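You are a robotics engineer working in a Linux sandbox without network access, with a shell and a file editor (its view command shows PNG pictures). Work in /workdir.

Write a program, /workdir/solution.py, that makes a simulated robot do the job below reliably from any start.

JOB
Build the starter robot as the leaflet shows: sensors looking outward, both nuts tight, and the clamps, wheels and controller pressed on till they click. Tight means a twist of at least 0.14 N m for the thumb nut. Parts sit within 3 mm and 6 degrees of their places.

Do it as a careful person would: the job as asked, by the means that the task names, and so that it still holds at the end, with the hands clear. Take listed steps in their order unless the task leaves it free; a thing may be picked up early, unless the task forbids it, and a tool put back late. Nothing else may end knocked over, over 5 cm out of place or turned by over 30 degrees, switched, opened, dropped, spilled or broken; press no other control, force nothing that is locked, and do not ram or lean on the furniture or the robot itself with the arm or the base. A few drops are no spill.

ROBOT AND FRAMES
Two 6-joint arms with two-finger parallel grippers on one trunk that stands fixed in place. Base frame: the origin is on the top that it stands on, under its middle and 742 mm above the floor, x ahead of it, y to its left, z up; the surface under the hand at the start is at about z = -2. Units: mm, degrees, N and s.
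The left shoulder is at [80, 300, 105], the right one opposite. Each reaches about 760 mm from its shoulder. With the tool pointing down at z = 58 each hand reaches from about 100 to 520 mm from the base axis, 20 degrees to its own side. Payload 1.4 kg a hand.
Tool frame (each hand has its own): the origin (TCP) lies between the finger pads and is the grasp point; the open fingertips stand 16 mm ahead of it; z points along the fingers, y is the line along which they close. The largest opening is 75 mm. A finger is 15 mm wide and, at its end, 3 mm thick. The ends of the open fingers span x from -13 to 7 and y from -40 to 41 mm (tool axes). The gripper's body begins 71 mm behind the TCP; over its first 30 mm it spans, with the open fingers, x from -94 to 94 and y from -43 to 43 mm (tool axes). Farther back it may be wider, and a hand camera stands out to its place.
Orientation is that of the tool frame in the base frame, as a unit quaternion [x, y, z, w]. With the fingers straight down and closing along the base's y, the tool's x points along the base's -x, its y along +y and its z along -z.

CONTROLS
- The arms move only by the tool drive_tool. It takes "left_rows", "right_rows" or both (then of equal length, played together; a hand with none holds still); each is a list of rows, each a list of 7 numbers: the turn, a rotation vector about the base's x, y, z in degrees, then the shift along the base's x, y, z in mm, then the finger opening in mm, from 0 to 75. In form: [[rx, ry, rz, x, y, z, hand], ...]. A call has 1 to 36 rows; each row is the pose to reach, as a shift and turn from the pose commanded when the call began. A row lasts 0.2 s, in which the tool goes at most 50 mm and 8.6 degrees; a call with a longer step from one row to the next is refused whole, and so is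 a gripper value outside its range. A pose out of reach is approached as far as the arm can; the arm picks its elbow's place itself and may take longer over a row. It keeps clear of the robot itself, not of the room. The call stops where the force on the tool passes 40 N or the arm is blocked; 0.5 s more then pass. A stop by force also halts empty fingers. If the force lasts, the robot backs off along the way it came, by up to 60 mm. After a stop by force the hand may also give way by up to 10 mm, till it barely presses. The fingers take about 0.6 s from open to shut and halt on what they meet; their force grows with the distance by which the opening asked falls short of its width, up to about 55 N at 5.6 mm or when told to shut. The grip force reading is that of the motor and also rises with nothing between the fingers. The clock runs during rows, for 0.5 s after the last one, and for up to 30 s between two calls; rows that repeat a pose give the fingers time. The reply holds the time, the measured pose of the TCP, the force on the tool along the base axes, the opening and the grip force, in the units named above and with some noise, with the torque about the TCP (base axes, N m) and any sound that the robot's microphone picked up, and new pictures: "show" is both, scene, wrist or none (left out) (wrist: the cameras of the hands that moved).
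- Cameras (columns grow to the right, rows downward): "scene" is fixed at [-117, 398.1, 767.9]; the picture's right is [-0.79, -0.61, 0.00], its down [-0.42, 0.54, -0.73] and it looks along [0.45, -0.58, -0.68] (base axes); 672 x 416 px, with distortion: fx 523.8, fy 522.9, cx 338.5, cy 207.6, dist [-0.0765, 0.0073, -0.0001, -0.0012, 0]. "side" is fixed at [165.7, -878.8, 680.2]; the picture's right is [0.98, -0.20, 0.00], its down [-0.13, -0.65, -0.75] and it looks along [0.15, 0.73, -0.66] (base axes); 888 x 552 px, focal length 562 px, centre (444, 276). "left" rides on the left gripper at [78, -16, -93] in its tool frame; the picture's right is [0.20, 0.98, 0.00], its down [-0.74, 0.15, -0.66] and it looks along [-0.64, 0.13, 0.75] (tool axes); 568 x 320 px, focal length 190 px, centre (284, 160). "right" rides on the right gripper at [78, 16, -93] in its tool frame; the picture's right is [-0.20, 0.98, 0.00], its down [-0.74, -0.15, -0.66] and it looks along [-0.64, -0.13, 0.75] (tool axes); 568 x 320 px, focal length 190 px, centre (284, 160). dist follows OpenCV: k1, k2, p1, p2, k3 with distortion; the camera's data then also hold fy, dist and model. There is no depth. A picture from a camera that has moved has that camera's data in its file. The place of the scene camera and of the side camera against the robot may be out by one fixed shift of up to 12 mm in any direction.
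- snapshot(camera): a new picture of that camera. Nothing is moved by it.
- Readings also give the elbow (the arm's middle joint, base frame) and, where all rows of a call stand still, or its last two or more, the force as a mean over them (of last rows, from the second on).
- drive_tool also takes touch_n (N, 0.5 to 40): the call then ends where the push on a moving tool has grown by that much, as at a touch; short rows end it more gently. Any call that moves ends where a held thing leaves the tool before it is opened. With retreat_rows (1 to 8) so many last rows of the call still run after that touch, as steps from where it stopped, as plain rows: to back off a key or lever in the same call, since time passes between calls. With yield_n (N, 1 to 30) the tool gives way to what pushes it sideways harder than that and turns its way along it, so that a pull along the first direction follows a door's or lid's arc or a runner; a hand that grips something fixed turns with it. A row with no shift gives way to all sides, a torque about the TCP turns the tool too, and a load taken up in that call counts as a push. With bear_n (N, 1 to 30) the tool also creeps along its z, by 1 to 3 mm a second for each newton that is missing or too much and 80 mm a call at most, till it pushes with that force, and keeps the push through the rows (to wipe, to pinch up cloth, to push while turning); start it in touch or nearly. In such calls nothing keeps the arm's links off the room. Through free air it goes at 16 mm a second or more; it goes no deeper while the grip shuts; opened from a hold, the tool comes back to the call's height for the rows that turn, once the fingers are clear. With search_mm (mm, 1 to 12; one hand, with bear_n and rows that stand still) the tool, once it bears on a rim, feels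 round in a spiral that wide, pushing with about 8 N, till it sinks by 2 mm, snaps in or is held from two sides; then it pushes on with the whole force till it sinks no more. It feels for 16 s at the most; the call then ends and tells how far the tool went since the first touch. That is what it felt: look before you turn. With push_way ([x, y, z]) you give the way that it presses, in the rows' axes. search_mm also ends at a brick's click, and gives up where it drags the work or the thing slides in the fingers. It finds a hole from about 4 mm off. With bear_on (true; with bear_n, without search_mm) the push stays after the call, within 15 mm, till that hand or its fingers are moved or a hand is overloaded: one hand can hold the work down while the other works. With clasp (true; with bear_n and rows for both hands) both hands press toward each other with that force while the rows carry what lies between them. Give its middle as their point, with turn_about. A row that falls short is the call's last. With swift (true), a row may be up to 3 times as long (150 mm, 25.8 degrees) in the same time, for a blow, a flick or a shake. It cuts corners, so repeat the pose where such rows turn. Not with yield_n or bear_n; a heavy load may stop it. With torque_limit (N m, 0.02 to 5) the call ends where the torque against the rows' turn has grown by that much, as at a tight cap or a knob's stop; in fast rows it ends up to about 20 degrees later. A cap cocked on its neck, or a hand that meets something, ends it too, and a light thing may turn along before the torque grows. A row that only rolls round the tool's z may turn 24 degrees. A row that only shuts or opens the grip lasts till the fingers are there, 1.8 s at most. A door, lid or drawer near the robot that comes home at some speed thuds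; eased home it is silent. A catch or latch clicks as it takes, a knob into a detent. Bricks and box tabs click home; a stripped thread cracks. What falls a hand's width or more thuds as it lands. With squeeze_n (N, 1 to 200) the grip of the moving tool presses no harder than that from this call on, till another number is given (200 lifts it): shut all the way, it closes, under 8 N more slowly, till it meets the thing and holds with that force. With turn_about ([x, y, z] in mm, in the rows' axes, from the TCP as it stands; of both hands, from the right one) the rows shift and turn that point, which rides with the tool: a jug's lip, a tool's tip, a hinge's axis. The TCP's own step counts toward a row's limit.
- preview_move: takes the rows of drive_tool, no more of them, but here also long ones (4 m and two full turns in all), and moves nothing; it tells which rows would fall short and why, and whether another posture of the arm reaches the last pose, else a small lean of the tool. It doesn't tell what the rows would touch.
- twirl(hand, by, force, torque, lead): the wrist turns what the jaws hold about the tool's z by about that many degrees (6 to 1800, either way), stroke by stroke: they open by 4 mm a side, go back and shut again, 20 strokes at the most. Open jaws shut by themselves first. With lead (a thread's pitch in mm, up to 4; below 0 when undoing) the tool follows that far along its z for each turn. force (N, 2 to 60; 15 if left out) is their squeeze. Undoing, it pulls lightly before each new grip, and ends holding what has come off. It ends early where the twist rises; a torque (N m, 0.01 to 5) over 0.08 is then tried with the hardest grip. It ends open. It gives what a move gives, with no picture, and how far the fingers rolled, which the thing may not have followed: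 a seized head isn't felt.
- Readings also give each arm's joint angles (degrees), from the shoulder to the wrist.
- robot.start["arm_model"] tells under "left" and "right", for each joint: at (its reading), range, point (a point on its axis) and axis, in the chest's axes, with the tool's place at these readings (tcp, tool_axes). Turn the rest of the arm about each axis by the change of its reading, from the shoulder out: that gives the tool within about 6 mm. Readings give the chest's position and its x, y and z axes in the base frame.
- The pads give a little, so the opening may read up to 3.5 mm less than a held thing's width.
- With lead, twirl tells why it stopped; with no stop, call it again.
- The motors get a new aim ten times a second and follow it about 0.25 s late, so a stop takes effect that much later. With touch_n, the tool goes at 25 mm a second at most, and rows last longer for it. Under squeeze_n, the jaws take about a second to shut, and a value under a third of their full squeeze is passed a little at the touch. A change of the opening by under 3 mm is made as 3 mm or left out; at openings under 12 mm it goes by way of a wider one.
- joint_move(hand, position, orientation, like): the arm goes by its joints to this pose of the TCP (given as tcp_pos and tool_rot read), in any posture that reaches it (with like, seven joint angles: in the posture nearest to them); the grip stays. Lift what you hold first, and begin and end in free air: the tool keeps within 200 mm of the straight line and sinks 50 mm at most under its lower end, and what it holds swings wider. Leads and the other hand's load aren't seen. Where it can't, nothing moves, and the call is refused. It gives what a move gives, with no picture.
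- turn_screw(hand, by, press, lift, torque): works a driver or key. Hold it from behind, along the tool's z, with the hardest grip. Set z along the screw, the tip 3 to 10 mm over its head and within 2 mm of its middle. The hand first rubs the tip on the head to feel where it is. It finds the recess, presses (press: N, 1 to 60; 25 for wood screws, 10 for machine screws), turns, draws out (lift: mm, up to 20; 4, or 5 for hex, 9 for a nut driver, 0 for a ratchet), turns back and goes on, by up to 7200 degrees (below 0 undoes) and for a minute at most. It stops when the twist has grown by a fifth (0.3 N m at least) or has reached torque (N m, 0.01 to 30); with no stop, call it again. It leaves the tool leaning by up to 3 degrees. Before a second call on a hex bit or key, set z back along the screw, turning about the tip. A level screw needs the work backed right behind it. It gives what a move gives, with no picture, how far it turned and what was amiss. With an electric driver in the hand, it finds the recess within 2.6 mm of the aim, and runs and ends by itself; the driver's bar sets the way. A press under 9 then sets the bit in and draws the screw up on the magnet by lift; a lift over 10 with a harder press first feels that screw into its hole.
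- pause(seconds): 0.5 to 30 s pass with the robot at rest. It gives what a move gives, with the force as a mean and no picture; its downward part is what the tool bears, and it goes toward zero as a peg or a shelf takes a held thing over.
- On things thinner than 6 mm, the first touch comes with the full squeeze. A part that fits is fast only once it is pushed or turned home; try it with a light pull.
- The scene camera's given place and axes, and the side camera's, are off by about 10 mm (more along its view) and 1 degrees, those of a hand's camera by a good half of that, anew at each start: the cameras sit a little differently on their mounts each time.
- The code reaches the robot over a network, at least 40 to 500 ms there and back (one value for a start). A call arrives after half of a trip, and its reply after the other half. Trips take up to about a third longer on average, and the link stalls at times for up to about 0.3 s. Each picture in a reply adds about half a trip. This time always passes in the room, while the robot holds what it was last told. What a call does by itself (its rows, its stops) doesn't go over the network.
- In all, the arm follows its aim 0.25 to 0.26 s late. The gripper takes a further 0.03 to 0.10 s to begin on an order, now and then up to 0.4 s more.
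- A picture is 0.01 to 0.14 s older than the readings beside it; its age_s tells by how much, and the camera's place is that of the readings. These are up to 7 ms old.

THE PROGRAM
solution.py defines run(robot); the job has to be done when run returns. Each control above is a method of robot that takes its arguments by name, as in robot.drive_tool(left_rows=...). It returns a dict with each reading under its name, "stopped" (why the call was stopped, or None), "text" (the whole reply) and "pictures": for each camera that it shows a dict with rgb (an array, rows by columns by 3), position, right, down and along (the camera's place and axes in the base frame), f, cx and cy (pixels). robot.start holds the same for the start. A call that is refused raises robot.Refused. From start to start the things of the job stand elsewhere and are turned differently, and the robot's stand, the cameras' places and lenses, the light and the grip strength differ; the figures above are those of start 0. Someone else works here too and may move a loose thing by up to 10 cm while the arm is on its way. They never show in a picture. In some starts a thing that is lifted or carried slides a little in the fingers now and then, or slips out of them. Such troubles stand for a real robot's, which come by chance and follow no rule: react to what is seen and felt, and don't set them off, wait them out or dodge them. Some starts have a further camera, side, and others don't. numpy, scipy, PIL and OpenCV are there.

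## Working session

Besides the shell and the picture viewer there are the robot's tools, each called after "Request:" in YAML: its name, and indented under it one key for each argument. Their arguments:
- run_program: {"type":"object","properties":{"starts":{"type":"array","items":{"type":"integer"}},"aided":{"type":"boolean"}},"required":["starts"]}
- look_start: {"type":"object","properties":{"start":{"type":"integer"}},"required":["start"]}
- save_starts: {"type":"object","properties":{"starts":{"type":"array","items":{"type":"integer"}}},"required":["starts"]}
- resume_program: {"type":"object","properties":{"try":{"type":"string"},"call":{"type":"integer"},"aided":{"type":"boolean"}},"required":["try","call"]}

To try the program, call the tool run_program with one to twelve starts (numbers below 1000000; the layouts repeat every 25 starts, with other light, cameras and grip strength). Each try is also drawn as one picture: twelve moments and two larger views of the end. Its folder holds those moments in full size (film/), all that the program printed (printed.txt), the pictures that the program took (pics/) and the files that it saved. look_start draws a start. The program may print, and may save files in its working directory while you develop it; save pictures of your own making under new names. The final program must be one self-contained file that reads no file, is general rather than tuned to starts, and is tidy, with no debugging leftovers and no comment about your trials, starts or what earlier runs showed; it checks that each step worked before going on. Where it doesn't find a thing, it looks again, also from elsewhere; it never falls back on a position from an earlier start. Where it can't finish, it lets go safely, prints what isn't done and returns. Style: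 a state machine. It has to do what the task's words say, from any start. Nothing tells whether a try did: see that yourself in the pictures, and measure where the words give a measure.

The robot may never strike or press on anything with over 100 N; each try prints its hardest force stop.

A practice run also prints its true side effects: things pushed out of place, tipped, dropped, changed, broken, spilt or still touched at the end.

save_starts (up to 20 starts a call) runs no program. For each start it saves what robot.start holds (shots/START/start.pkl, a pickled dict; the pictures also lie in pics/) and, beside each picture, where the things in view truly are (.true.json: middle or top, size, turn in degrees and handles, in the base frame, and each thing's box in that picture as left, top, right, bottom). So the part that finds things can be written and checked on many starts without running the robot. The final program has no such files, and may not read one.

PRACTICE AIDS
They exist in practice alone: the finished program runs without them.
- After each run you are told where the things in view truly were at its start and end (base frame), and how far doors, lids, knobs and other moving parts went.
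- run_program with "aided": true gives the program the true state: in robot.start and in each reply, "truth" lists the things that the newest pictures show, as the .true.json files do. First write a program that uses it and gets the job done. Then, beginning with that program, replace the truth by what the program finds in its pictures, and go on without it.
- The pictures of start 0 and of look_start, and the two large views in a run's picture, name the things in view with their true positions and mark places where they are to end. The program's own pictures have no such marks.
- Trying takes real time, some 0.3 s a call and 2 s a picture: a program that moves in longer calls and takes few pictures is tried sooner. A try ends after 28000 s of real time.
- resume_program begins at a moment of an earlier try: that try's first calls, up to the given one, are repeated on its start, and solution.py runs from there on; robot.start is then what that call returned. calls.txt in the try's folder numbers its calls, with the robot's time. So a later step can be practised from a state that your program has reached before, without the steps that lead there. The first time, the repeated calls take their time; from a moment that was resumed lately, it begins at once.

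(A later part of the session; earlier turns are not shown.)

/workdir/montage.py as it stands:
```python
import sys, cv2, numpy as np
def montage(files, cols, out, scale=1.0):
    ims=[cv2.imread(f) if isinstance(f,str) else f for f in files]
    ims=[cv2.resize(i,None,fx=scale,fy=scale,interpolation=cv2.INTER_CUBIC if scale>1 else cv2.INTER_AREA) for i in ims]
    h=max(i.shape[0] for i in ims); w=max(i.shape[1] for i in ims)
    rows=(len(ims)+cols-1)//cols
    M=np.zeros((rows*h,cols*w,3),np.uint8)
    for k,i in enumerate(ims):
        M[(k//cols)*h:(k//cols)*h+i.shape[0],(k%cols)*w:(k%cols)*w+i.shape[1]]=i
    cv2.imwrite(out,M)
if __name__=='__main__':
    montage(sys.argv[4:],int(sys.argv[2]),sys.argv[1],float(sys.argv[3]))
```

```bash
cd /workdir; ls -R runs/004_start0; cat runs/004_start0/calls.txt | cut -c1-300; grep -v '^left' runs/004_start0/printed.txt | cut -c1-3000 | grep -v -e chest -e elbow -e grip -e torque -e gap| head -70
```

```text
runs/004_start0:
calls.txt
film
film.png
pics
printed.txt
solution.py

runs/004_start0/film:
00_0s.png
01_0s.png
02_5s.png
03_5s.png
04_5s.png
05_5s.png
06_12s.png
07_12s.png
08_12s.png
09_12s.png
10_14s.png
11_14s.png

runs/004_start0/pics:
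000_left.json
000_left.png
000_right.json
000_right.png
000_scene.json
000_scene.png
000_side.json
000_side.png
001_right.json
001_right.png
002_right.json
002_right.png
003_right.json
003_right.png
004_right.json
004_right.png
006_right.json
006_right.png
007_right.json
007_right.png
008_right.json
008_right.png
009_right.json
009_right.png
011_right.json
011_right.png
1 1.0 s drive_tool
2 2.5 s drive_tool
3 3.9 s drive_tool
4 5.4 s drive_tool
5 6.8 s drive_tool
6 8.3 s drive_tool
7 10.2 s drive_tool
8 11.8 s drive_tool
9 13.9 s drive_tool
[{'name': 'robot chassis', 'centre': [287.0, -230.0, 23.0], 'size': [92.0, 119.0, 49.0], 'yaw': -11.0, 'tilt': 0, 'foot_top_z': [-2.0, 48.0]}, {'name': 'square motor', 'centre': [230.0, -117.0, 6.0], 'size': [16.0, 16.0, 51.0], 'yaw': 81.0, 'tilt': 90, 'foot_top_z': [-2.0, 14.0]}, {'name': 'square motor', 'centre': [390.0, -251.0, 6.0], 'size': [16.0, 16.0, 51.0], 'yaw': 130.0, 'tilt': 90, 'foot_top_z': [-2.0, 14.0]}, {'name': 'spacer', 'centre': [449.0, -366.0, 10.0], 'size': [12.0, 12.0, 24.0], 'yaw': -177.0, 'tilt': 0, 'foot_top_z': [-2.0, 22.0]}, {'name': 'spacer', 'centre': [372.0, -108.0, 10.0], 'size': [12.0, 12.0, 24.0], 'yaw': 66.0, 'tilt': 0, 'foot_top_z': [-2.0, 22.0]}, {'name': 'spacer', 'centre': [478.0, -399.0, 10.0], 'size': [12.0, 12.0, 24.0], 'yaw': -19.0, 'tilt': 0, 'foot_top_z': [-2.0, 22.0]}, {'name': 'spacer', 'centre': [212.0, -340.0, 10.0], 'size': [12.0, 12.0, 24.0], 'yaw': -122.0, 'tilt': 0, 'foot_top_z': [-2.0, 22.0]}, {'name': 'deck board', 'centre': [394.0, 23.0, 15.0], 'size': [84.0, 56.0, 10.0], 'yaw': -83.0, 'tilt': 0, 'foot_top_z': [10.0, 20.0]}, {'name': 'yellow battery', 'centre': [284.0, 63.0, 6.0], 'size': [44.0, 22.0, 15.0], 'yaw': -71.0, 'tilt': 0, 'foot_top_z': [-2.0, 13.0]}, {'name': 'wall sensor',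 'centre': [439.0, -129.0, 12.0], 'size': [18.0, 14.0, 28.0], 'yaw': 120.0, 'tilt': 0, 'foot_top_z': [-2.0, 26.0]}, {'name': 'wall sensor', 'centre': [439.0, -333.0, 12.0], 'size': [18.0, 14.0, 28.0], 'yaw': -169.0, 'tilt': 0, 'foot_top_z': [-2.0, 26.0]}, {'name': 'wall sensor', 'centre': [533.0, -442.0, 12.0], 'size': [18.0, 14.0, 28.0], 'yaw': 174.0, 'tilt': 0, 'foot_top_z': [-2.0, 26.0]}, {'name': 'motor clamp', 'centre': [414.0, 132.0, 5.0], 'size': [14.0, 23.0, 19.0], 'yaw': 76.0, 'tilt': 90, 'foot_top_z': [-2.0, 12.0]}, {'name': 'drive wheel', 'centre': [144.0, -90.0, 22.0], 'size': [40.0, 40.0, 12.0], 'yaw': -120.0, 'tilt': 90, 'foot_top_z': [2.0, 42.0]}, {'name': 'thumb nut', 'centre': [339.0, -567.0, 6.0], 'size': [22.0, 22.0, 15.0], 'yaw': -89.0, 'tilt': 0, 'foot_top_z': [-2.0, 13.0]}, {'name': 'motor clamp', 'centre': [298.0, -332.0, 5.0], 'size': [14.0, 23.0, 19.0], 'yaw': 75.0, 'tilt': 90, 'foot_top_z': [-2.0, 12.0]}]
[380, -250, 200] clock: 1.0
right_tcp_pos: [391.3, -281.6, 151.0]
right_tool_rot: [-0.062, 0.998, 0.001, -0.006]
right_force: [2.1, 0.6, -0.5]
right_joint angles: [3.6, 24.8, 0.0, 68.4, 87.5, 89.9, -3.5]
right hand out of reach, approached as far as the arm can: row 2 (row 2: joint 4 at its end (1 is at the shoulder); short by 27.0 mm and 6.0 degrees)
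right joints allow a turn about the tool's z of: [120.0, -120.0]
[{'name': 'robot chassis', 'centre': [287.0, -230.0, 23.0], 'size': [92.0, 119.0, 49.0], 'yaw': -11.0, 'tilt': 0, 'foot_top_z': [-2.0, 48.0]}, {'name': 'square motor', 'centre': [230.0, -117.0, 6.0], 'size': [16.0, 16.0, 51.0], 'yaw': 81.0, 'tilt': 90, 'foot_top_z': [-2.0, 14.0]}, {'name': 'square motor', 'centre': [390.0, -251.0, 6.0], 'size': [16.0, 16.0, 51.0], 'yaw': 130.0, 'tilt': 90, 'foot_top_z': [-2.0, 14.0]}, {'name': 'spacer', 'centre': [449.0, -366.0, 10.0], 'size': [12.0, 12.0, 24.0], 'yaw': -177.0, 'tilt': 0, 'foot_top_z': [-2.0, 22.0]}, {'name': 'spacer', 'centre': [372.0, -108.0, 10.0], 'size': [12.0, 12.0, 24.0], 'yaw': 66.0, 'tilt': 0, 'foot_top_z': [-2.0, 22.0]}, {'name': 'spacer', 'centre': [478.0, -399.0, 10.0], 'size': [12.0, 12.0, 24.0], 'yaw': -19.0, 'tilt': 0, 'foot_top_z': [-2.0, 22.0]}, {'name': 'spacer', 'centre': [212.0, -340.0, 10.0], 'size': [12.0, 12.0, 24.0], 'yaw': -122.0, 'tilt': 0, 'foot_top_z': [-2.0, 22.0]}, {'name': 'deck board', 'centre': [394.0, 23.0, 15.0], 'size': [84.0, 56.0, 10.0], 'yaw': -83.0, 'tilt': 0, 'foot_top_z': [10.0, 20.0]}, {'name': 'yellow battery', 'centre': [284.0, 63.0, 6.0], 'size': [44.0, 22.0, 15.0], 'yaw': -71.0, 'tilt': 0, 'foot_top_z': [-2.0, 13.0]}, {'name': 'wall sensor', 'centre': [439.0, -129.0, 12.0], 'size': [18.0, 14.0, 28.0], 'yaw': 120.0, 'tilt': 0, 'foot_top_z': [-2.0, 26.0]}, {'name': 'wall sensor', 'centre': [439.0, -333.0, 12.0], 'size': [18.0, 14.0, 28.0], 'yaw': -169.0, 'tilt': 0, 'foot_top_z': [-2.0, 26.0]}, {'name': 'wall sensor', 'centre': [533.0, -442.0, 12.0], 'size': [18.0, 14.0, 28.0], 'yaw': 174.0, 'tilt': 0, 'foot_top_z': [-2.0, 26.0]}, {'name': 'motor clamp', 'centre': [414.0, 132.0, 5.0], 'size': [14.0, 23.0, 19.0], 'yaw':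 76.0, 'tilt': 90, 'foot_top_z': [-2.0, 12.0]}, {'name': 'drive wheel', 'centre': [144.0, -90.0, 22.0], 'size': [40.0, 40.0, 12.0], 'yaw': -120.0, 'tilt': 90, 'foot_top_z': [2.0, 42.0]}, {'name': 'thumb nut', 'centre': [339.0, -567.0, 6.0], 'size': [22.0, 22.0, 15.0], 'yaw': -89.0, 'tilt': 0, 'foot_top_z': [-2.0, 13.0]}, {'name': 'motor clamp', 'centre': [298.0, -332.0, 5.0], 'size': [14.0, 23.0, 19.0], 'yaw': 75.0, 'tilt': 90, 'foot_top_z': [-2.0, 12.0]}]
[420, -180, 200] clock: 2.5
right_tcp_pos: [431.2, -207.0, 151.0]
right_tool_rot: [-0.066, 0.99, 0.036, 0.118]
right_force: [-2.2, 0.6, -1.5]
right_mean force: [1.24, 0.21, 0.57]
right_joint angles: [12.6, 22.0, 0.0, 71.6, 72.4, 88.0, 5.3]
right joints allow a turn about the tool's z of: [110.0, -130.0]
[460, -160, 170] clock: 3.9
right_tcp_pos: [469.9, -189.2, 125.8]
right_tool_rot: [-0.066, 0.99, 0.039, 0.119]
right_force: [-1.7, 0.2, -0.5]
right_mean force: [-2.76, -0.69, -1.4]
right_joint angles: [13.7, 31.7, 0.0, 63.0, 71.1, 88.0, 6.4]
right joints allow a turn about the tool's z of: [110.0, -130.0]
[480, -210, 130] clock: 5.4
right_tcp_pos: [491.4, -237.1, 88.6]
right_tool_rot: [-0.063, 0.99, 0.035, 0.122]
right_force: [-0.2, 0.1, 1.1]
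right_mean force: [0.24, -0.09, 1.13]
right_joint angles: [7.0, 33.9, 0.0, 68.1, 63.7, 86.8, 0.2]
right joints allow a turn about the tool's z of: [120.0, -120.0]
[460, -130, 130] clock: 6.8
right_tcp_pos: [469.8, -157.4, 84.7]
right_tool_rot: [-0.067, 0.99, 0.04, 0.119]
right_force: [0.1, 0.1, -1.2]
right_mean force: [-1.83, -0.04, -0.56]
right_joint angles: [17.7, 33.1, 0.0, 70.3, 62.4, 88.8, 10.1]
right joints allow a turn about the tool's z of: [110.0, -130.0]
[440, -60, 130] clock: 8.3
right_tcp_pos: [450.9, -88.0, 83.0]
right_tool_rot: [-0.067, 0.99, 0.041, 0.121]
right_force: [-0.7, -0.4, -0.5]
right_mean force: [-3.1, -1.63, -1.25]
right_joint angles: [27.0, 35.1, 0.0, 67.4, 62.8, 91.2, 19.2]
right joints allow a turn about the tool's z of: [100.0, -140.0]
[300, -200, 130] clock: 10.2
right_tcp_pos: [349.4, -191.9, 78.5]
right_tool_rot: [0.064, 0.984, -0.011, -0.163]
right_force: [-2.5, -0.8, -0.3]
right_joint angles: [15.0, 34.7, 0.0, 75.8, 87.6, 85.3, 21.7]
right hand out of reach, approached as far as the arm can: row 6 (row 6: joint 4 at its end (1 is at the shoulder); short by 22.0 mm and 6.0 degrees)
right joints allow a turn about the tool's z of: [100.0, -140.0]
[200, -200, 130] clock: 11.8
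right_tcp_pos: [248.5, -193.3, 79.4]
right_tool_rot: [0.06, 0.967, -0.016, -0.246]
right_force: [2.0, 1.3, 0.6]
right_mean force: [2.11, 0.28, 0.14]
right_joint angles: [18.4, 21.7, 0.0, 100.6, 85.1, 81.5, 23.4]
right joints allow a turn about the tool's z of: [90.0, -140.0]
[330, -230, 100] clock: 13.9
right_tcp_pos: [378.2, -220.6, 49.5]
right_tool_rot: [0.064, 0.993, 0.009, 0.097]
right_force: [0.3, 0.6, 0.7]
right_mean force: [1.69, 1.0, 0.15]
right_joint angles: [12.5, 13.1, 0.0, 106.4, 49.5, 92.2, 19.7]
right joints allow a turn about the tool's z of: [100.0, -140.0]
```

View /workdir/runs/004_start0/film.png

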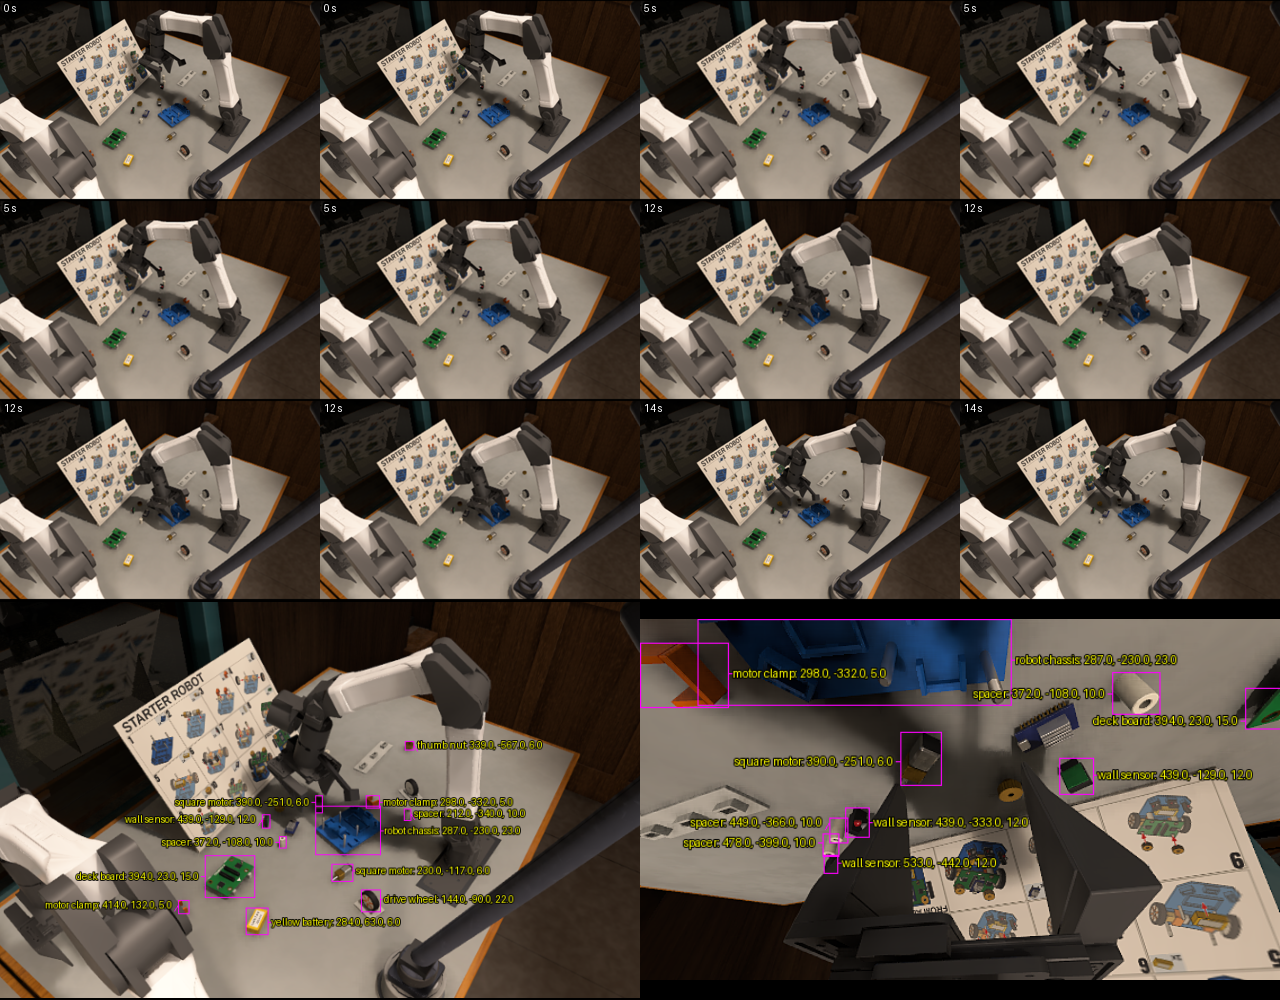

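```bash
cd /workdir; python3 -c "
import cv2,glob
from montage import montage
fs=sorted(glob.glob('runs/004_start0/pics/*_right.png'))[1:]
montage([cv2.rotate(cv2.imread(f),cv2.ROTATE_180) for f in fs[:8]],2,'/tmp/m.png',1.6)"
```

```text
(no output)
```

View /tmp/m.png

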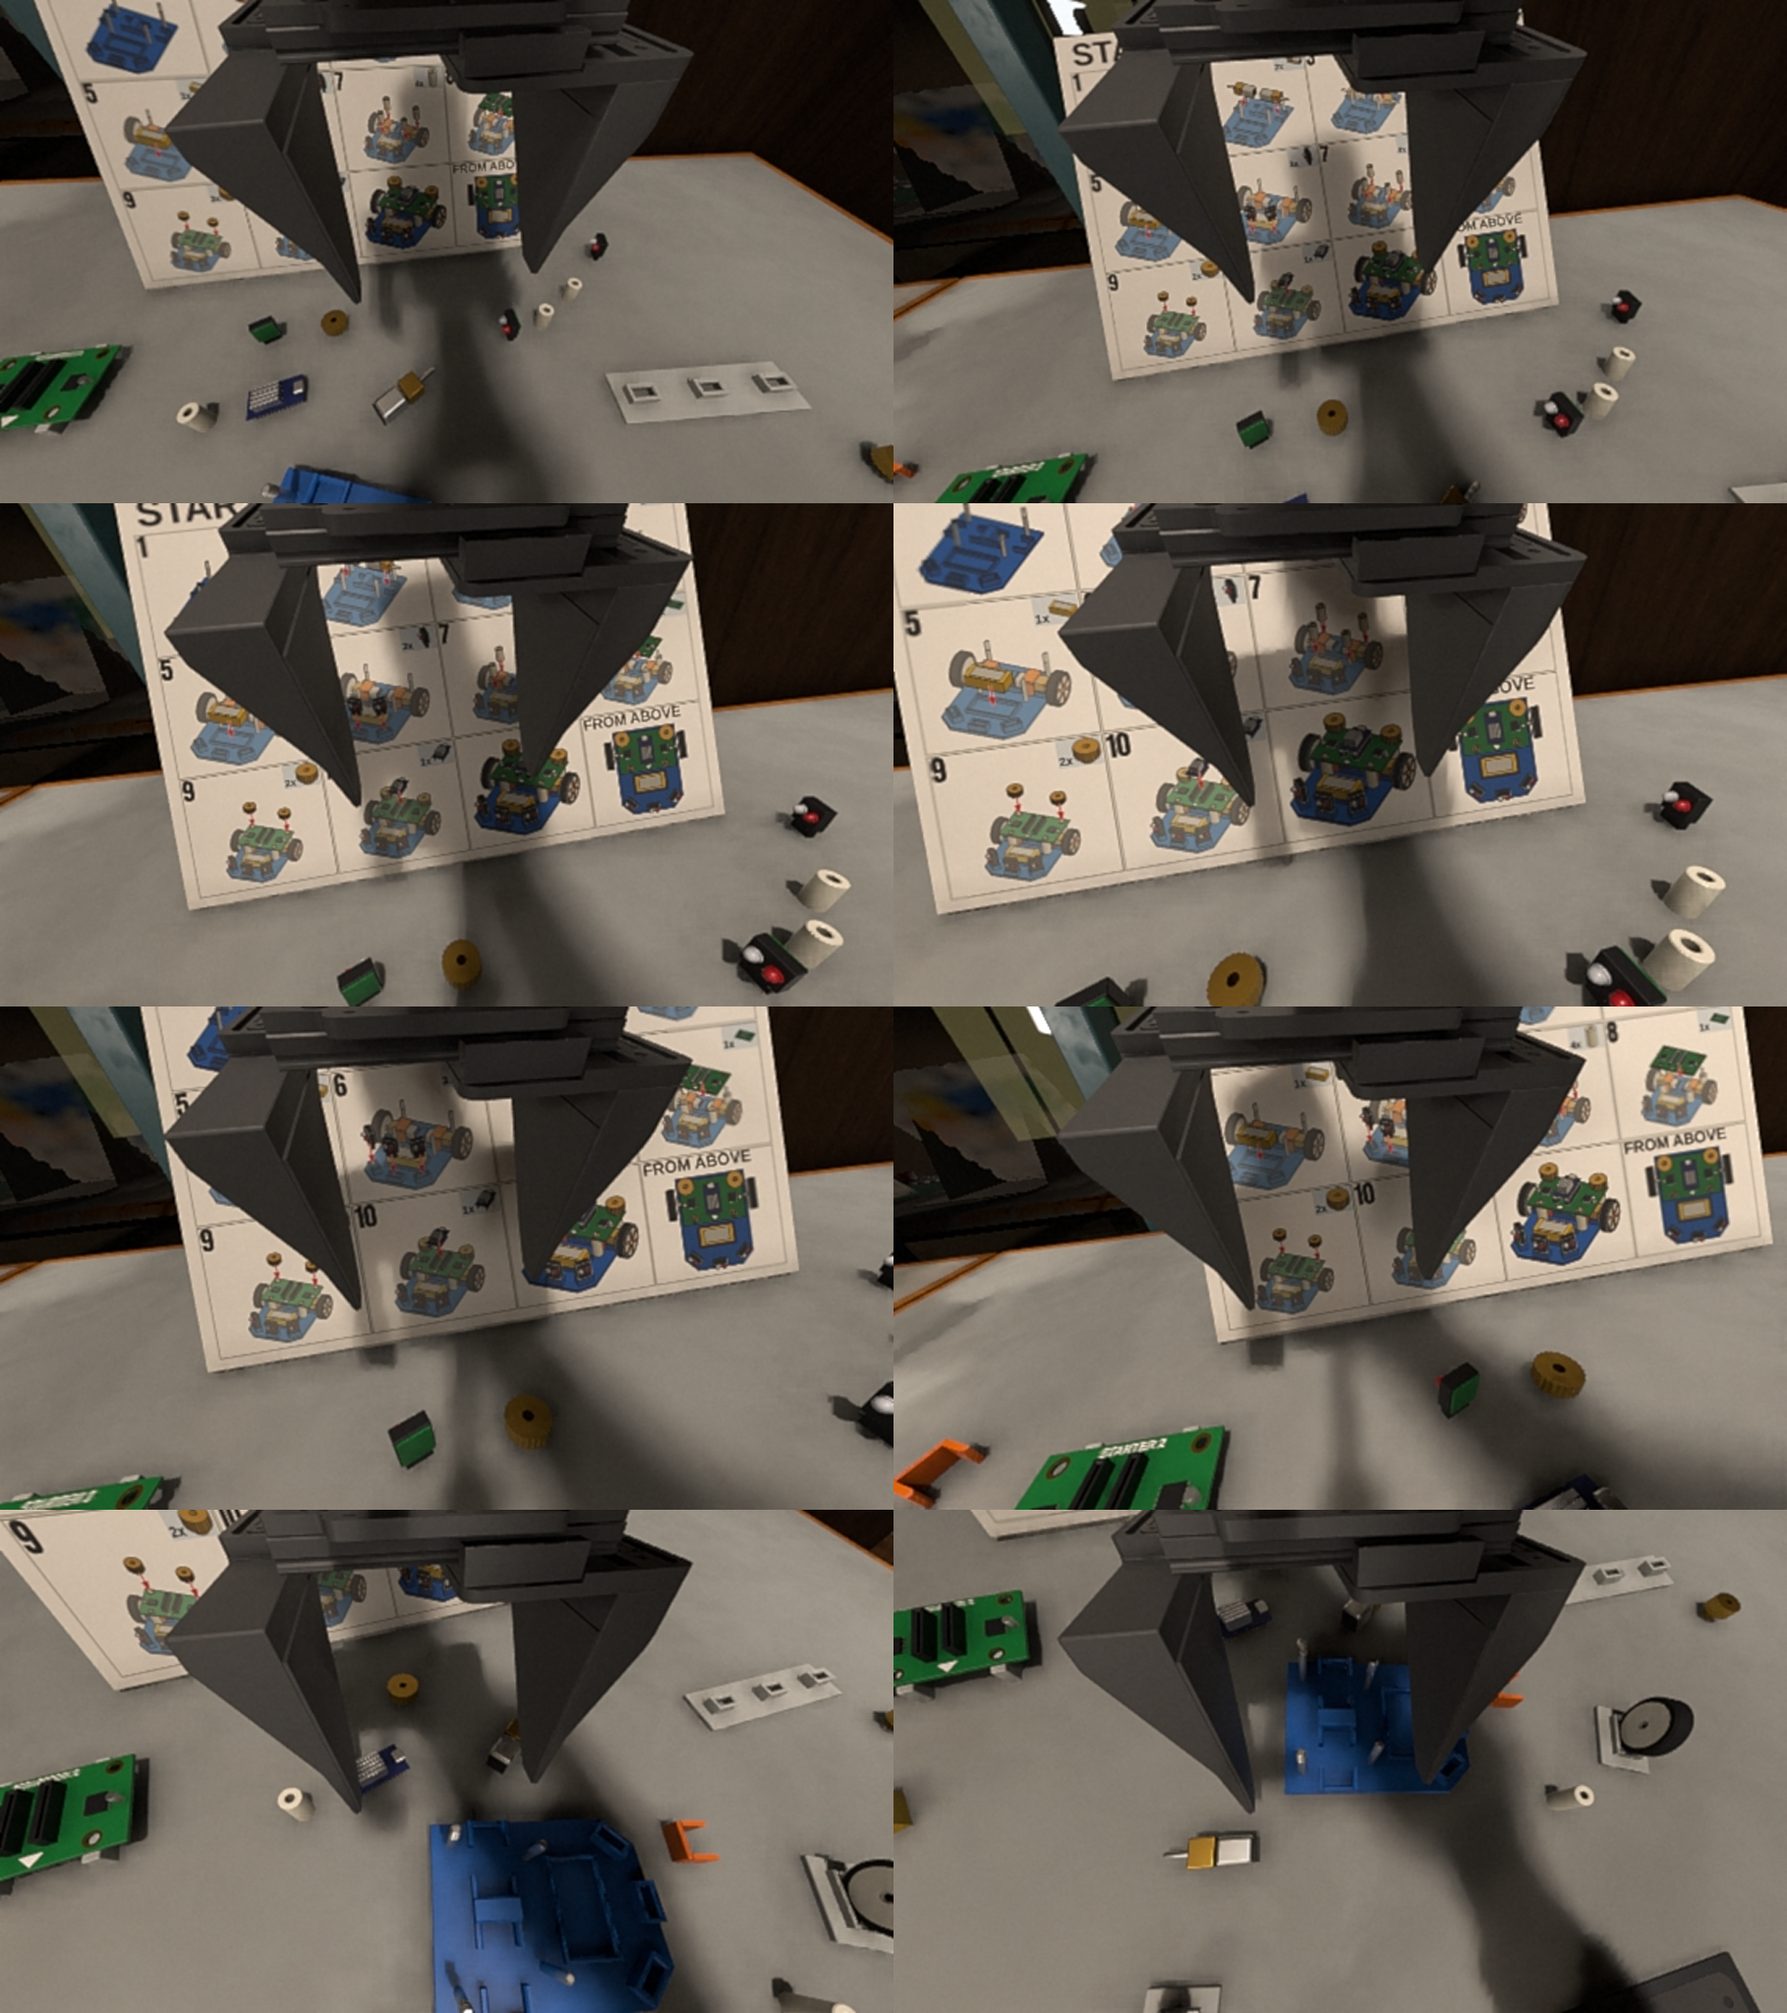

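```bash
cd /workdir; cat > stat.py.tmp <<'E'
import json,glob,collections,numpy as np,pickle,cv2
S=collections.defaultdict(collections.Counter)
img=np.full((5*400,5*400,3),255,np.uint8)
for s in range(25):
    T={}
    for f in glob.glob(f'shots/{s}/pics/*.true.json'):
        for t in json.load(open(f))['things']: T[(t['name'],tuple(t.get('centre',t.get('top'))))]=t
    d=pickle.load(open(f'shots/{s}/start.pkl','rb'))
    ch=[t for t in T.values() if 'chassis' in t['name']]
    rr=[min(np.hypot(t['centre'][0]-60,t['centre'][1]-y) for y in (300,-300)) for t in T.values()]
    c=ch[0]['centre']
    print(s,len(T),'side' in d,'chassis',c,ch[0]['yaw'],ch[0]['foot_top_z'],'rL %.0f rR %.0f'%(np.hypot(c[0]-60,c[1]-300),np.hypot(c[0]-60,c[1]+300)),'reach %.0f %.0f'%(min(rr),max(rr)),d['left']['f'],d['right']['f'],d['scene']['f'], 'dist' in d['left'],'dist' in d['scene'], d['scene']['rgb'].shape)
    ox,oy=(s%5)*400+200,(s//5)*400+300
    P=lambda p:(int(ox-p[1]*.3),int(oy-p[0]*.3))
    for y in (300,-300):
        cv2.circle(img,P((60,y)),8,(0,0,0),-1)
        cv2.ellipse(img,P((60,y)),(150,150),0,180 if y<0 else 240,300 if y<0 else 360,(200,200,200))
    cv2.circle(img,P((0,0)),12,(0,0,0),1)
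    cv2.putText(img,str(s),(ox-190,oy-270),0,.7,(0,0,0))
    for t in T.values():
        S[t['name']][(tuple(t['size']),t['tilt'],round(t['foot_top_z'][1]-t['foot_top_z'][0]))]+=1
        n=t['name'].split()[-1]
        cv2.circle(img,P(t['centre']),16 if n=='chassis' else 3,(255,0,0),-1)
        cv2.putText(img,n[:3],P(t['centre']),0,.4,(0,0,200))
for k,v in S.items(): print(k,dict(v))
cv2.imwrite('/tmp/m.png',img)
E
python3 stat.py.tmp
```

```text
Traceback (most recent call last):
  File "/workdir/stat.py.tmp", line 12, in <module>
    print(s,len(T),'side' in d,'chassis',c,ch[0]['yaw'],ch[0]['foot_top_z'],'rL %.0f rR %.0f'%(np.hypot(c[0]-60,c[1]-300),np.hypot(c[0]-60,c[1]+300)),'reach %.0f %.0f'%(min(rr),max(rr)),d['left']['f'],d['right']['f'],d['scene']['f'], 'dist' in d['left'],'dist' in d['scene'], d['scene']['rgb'].shape)
                                                                                                                                                                                          ~^^^^^^^^
KeyError: 'left'
```

View /tmp/m.png

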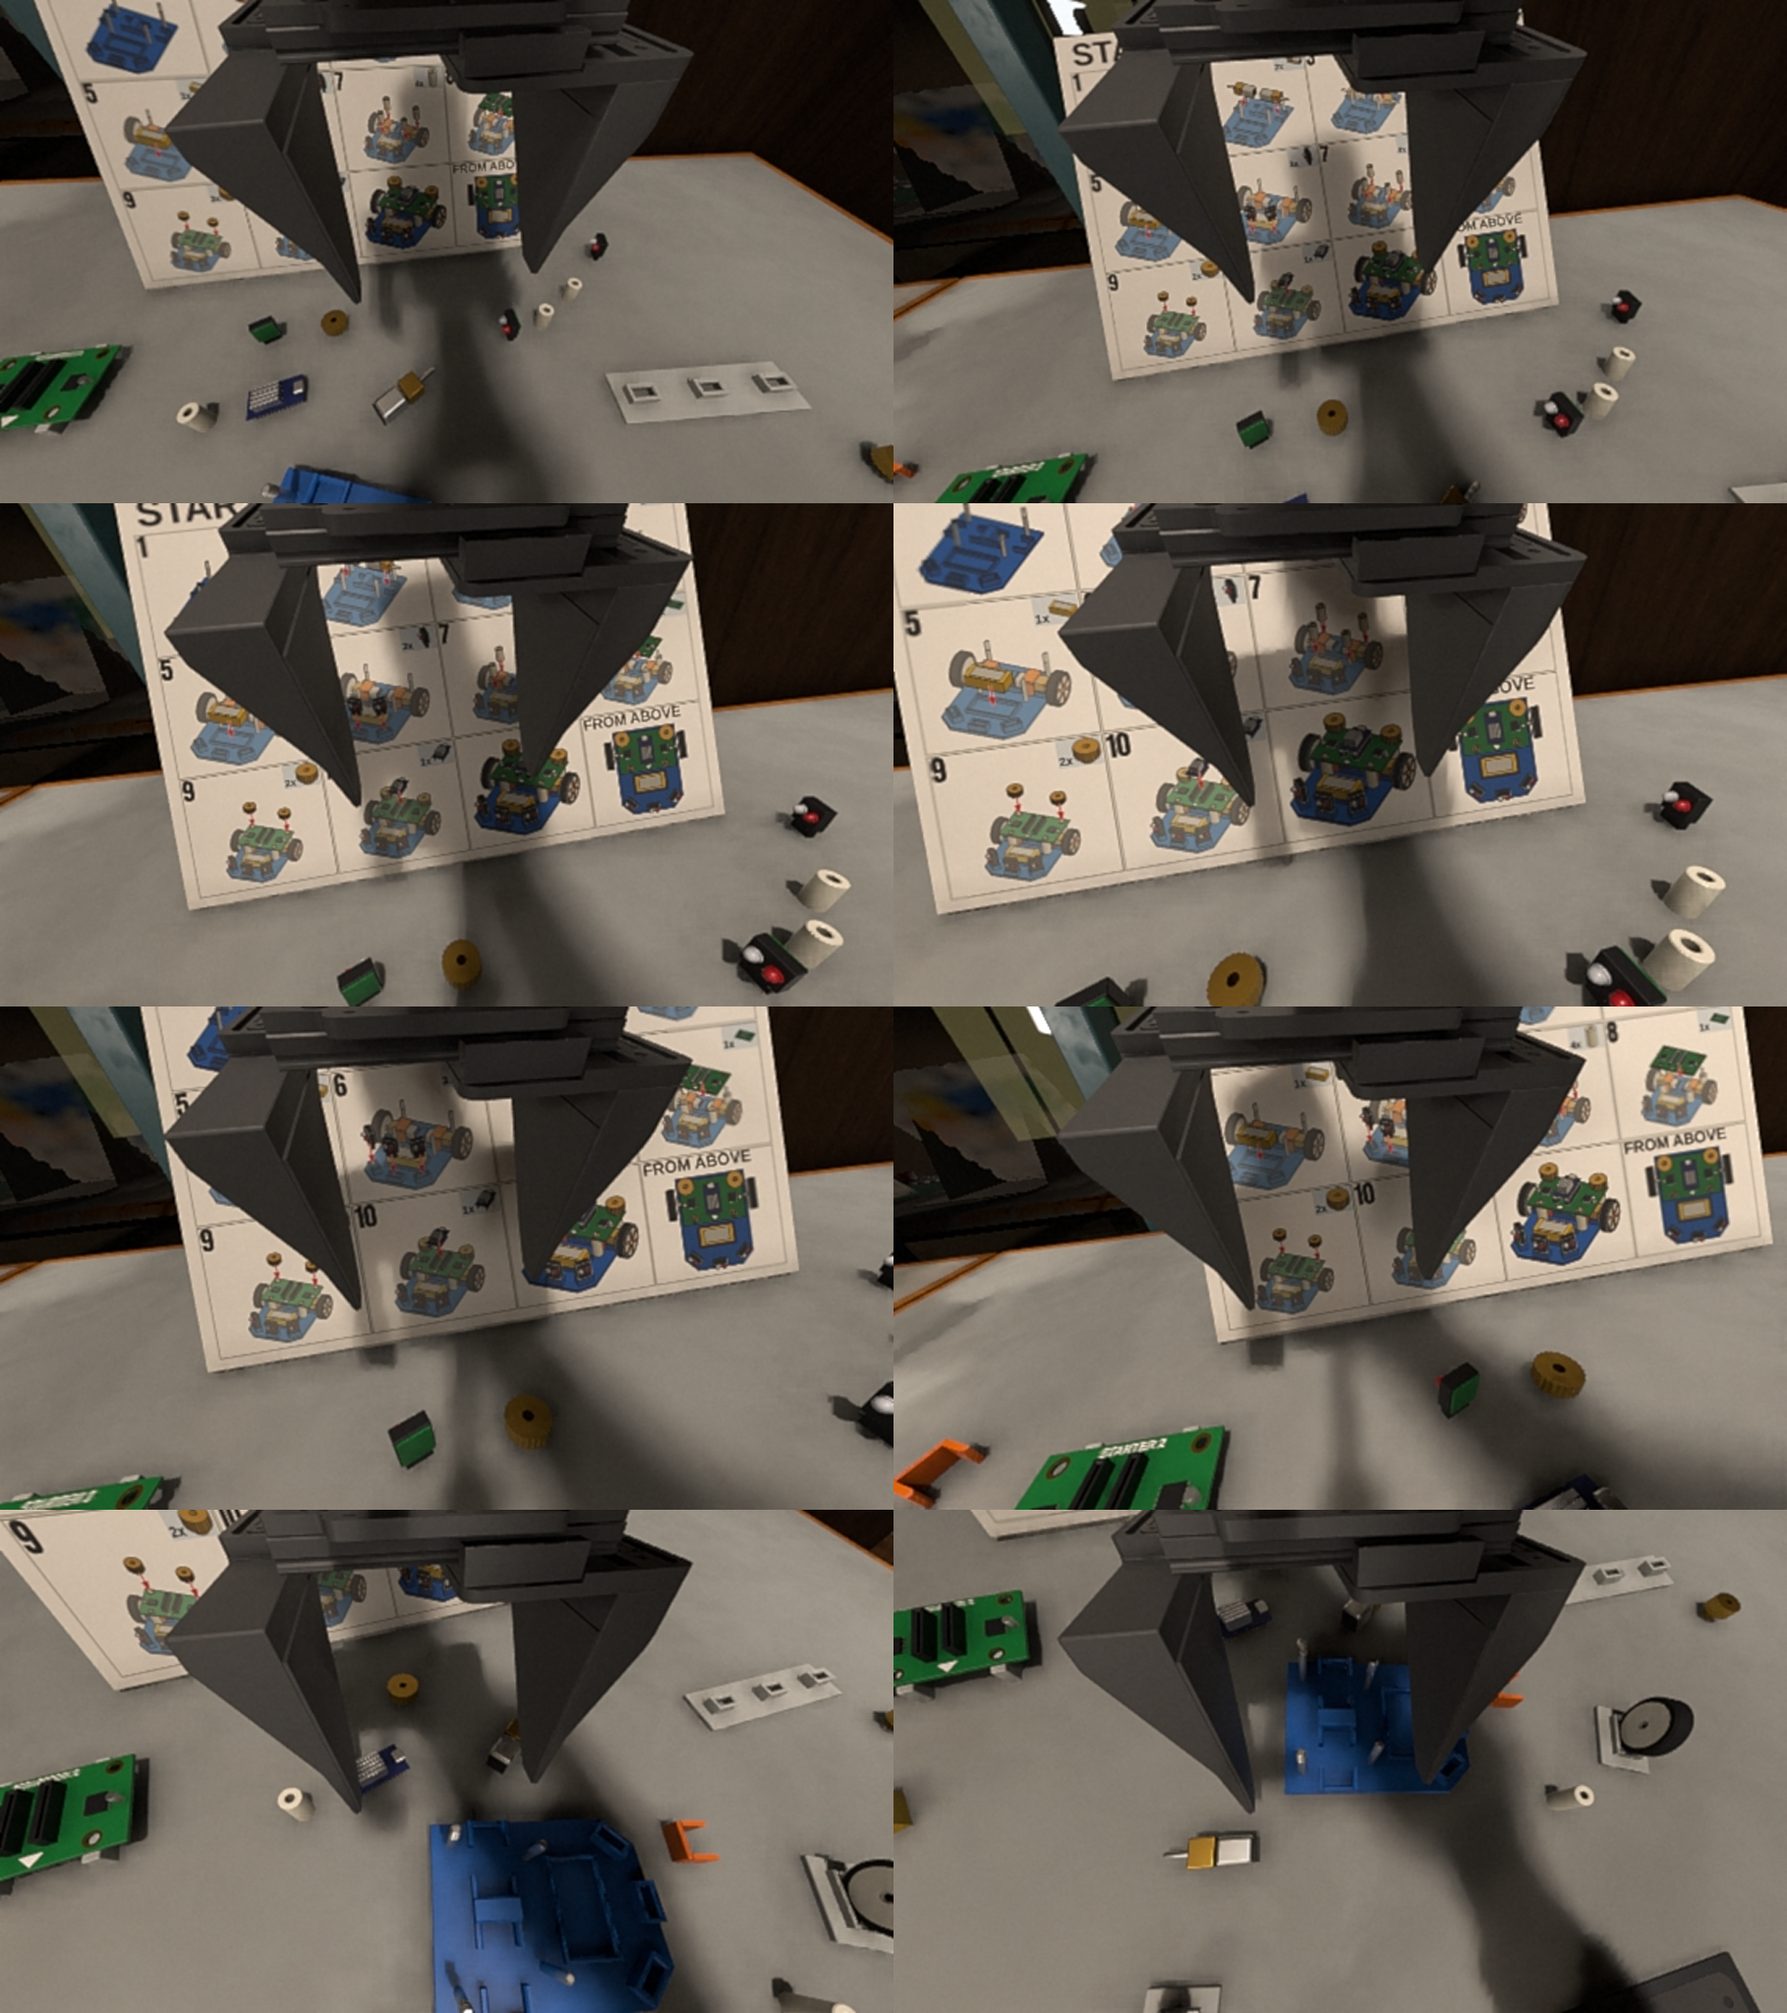

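```bash
cd /workdir; rm /tmp/m.png; sed -i "s|start.pkl','rb'))|start.pkl','rb'))['pictures']|" stat.py.tmp; python3 stat.py.tmp
```

```text
0 16 True chassis [287.0, -230.0, 23.0] -11.0 [-2.0, 48.0] rL 577 rR 238 reach 157 494 190.1 190.1 523.8 False True (416, 672, 3)
1 16 True chassis [362.0, -198.0, 16.0] 55.0 [-9.0, 41.0] rL 582 rR 319 reach 161 572 190.1 190.1 518.9 False True (416, 672, 3)
2 16 True chassis [354.0, -81.0, 24.0] 135.0 [-1.0, 48.0] rL 481 rR 367 reach 169 485 190.1 190.1 523.8 False True (416, 672, 3)
3 16 True chassis [250.0, 204.0, 18.0] -133.0 [-7.0, 42.0] rL 213 rR 539 reach 196 563 190.1 190.1 523.8 False True (416, 672, 3)
4 16 True chassis [391.0, 179.0, 20.0] -47.0 [-4.0, 45.0] rL 352 rR 582 reach 157 681 190.1 190.1 523.8 False True (416, 672, 3)
5 16 True chassis [355.0, -165.0, 15.0] -107.0 [-9.0, 40.0] rL 551 rR 324 reach 99 447 190.1 190.1 523.8 False True (416, 672, 3)
6 16 True chassis [356.0, -81.0, 23.0] -176.0 [-1.0, 48.0] rL 482 rR 368 reach 118 459 190.1 190.1 523.8 False True (416, 672, 3)
7 16 True chassis [472.0, 11.0, 22.0] -87.0 [-3.0, 46.0] rL 503 rR 516 reach 333 883 190.1 190.1 475.9 False True (416, 672, 3)
8 16 True chassis [294.0, 136.0, 20.0] -70.0 [-5.0, 44.0] rL 286 rR 495 reach 159 392 190.1 190.1 523.8 False True (416, 672, 3)
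9 16 True chassis [549.0, -49.0, 24.0] -8.0 [0.0, 49.0] rL 601 rR 550 reach 137 751 190.1 190.1 523.8 False True (416, 672, 3)
10 16 True chassis [410.0, -25.0, 16.0] 165.0 [-9.0, 40.0] rL 478 rR 445 reach 154 576 190.1 190.1 523.8 False True (416, 672, 3)
11 16 True chassis [286.0, 73.0, 16.0] -83.0 [-9.0, 41.0] rL 320 rR 436 reach 127 475 190.1 190.1 517.5 False True (416, 672, 3)
12 16 True chassis [318.0, 98.0, 17.0] 170.0 [-8.0, 41.0] rL 328 rR 474 reach 123 375 190.1 190.1 508.4 False True (416, 672, 3)
13 16 True chassis [297.0, 388.0, 24.0] 126.0 [-1.0, 49.0] rL 253 rR 728 reach 155 578 190.1 190.1 500.7 False True (416, 672, 3)
14 16 True chassis [435.0, -100.0, 23.0] 160.0 [-2.0, 47.0] rL 548 rR 425 reach 164 703 190.1 190.1 523.8 False True (416, 672, 3)
15 16 True chassis [338.0, 32.0, 16.0] -118.0 [-8.0, 41.0] rL 386 rR 433 reach 181 588 190.1 190.1 523.8 False True (416, 672, 3)
16 16 True chassis [336.0, 90.0, 16.0] -85.0 [-8.0, 41.0] rL 347 rR 478 reach 155 509 190.1 190.1 503.5 False True (416, 672, 3)
17 16 True chassis [262.0, 109.0, 19.0] 130.0 [-6.0, 44.0] rL 278 rR 456 reach 130 530 190.1 190.1 476.2 False True (416, 672, 3)
18 16 True chassis [128.0, -138.0, 19.0] -126.0 [-6.0, 43.0] rL 443 rR 176 reach 153 466 190.1 190.1 486.6 False True (416, 672, 3)
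19 16 True chassis [309.0, 26.0, 17.0] 1.0 [-7.0, 42.0] rL 370 rR 410 reach 230 508 190.1 190.1 523.8 False True (416, 672, 3)
20 16 True chassis [371.0, 119.0, 18.0] -165.0 [-7.0, 43.0] rL 360 rR 522 reach 165 571 190.1 190.1 523.8 False True (416, 672, 3)
21 16 True chassis [322.0, 91.0, 23.0] -133.0 [-1.0, 48.0] rL 335 rR 471 reach 197 529 190.1 190.1 523.8 False True (416, 672, 3)
22 16 True chassis [255.0, 271.0, 17.0] 90.0 [-7.0, 42.0] rL 197 rR 603 reach 150 490 190.1 190.1 521.1 False True (416, 672, 3)
23 16 True chassis [385.0, 118.0, 19.0] 13.0 [-5.0, 44.0] rL 372 rR 529 reach 117 479 190.1 190.1 442.1 False True (416, 672, 3)
24 16 True chassis [421.0, -188.0, 17.0] -3.0 [-8.0, 41.0] rL 607 rR 378 reach 248 706 190.1 190.1 523.8 False True (416, 672, 3)
robot chassis {((92.0, 119.0, 49.0), 0, 50): 6, ((92.0, 119.0, 49.0), 0, 49): 19}
square motor {((16.0, 16.0, 51.0), 90, 16): 50}
spacer {((12.0, 12.0, 24.0), 0, 24): 100}
deck board {((84.0, 56.0, 10.0), 0, 10): 25}
yellow battery {((44.0, 22.0, 15.0), 0, 15): 25}
wall sensor {((18.0, 14.0, 28.0), 0, 28): 75}
motor clamp {((14.0, 23.0, 19.0), 90, 14): 50}
drive wheel {((40.0, 40.0, 12.0), 90, 40): 15, ((40.0, 40.0, 12.0), 90, 39): 10}
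thumb nut {((22.0, 22.0, 15.0), 0, 15): 25}
```

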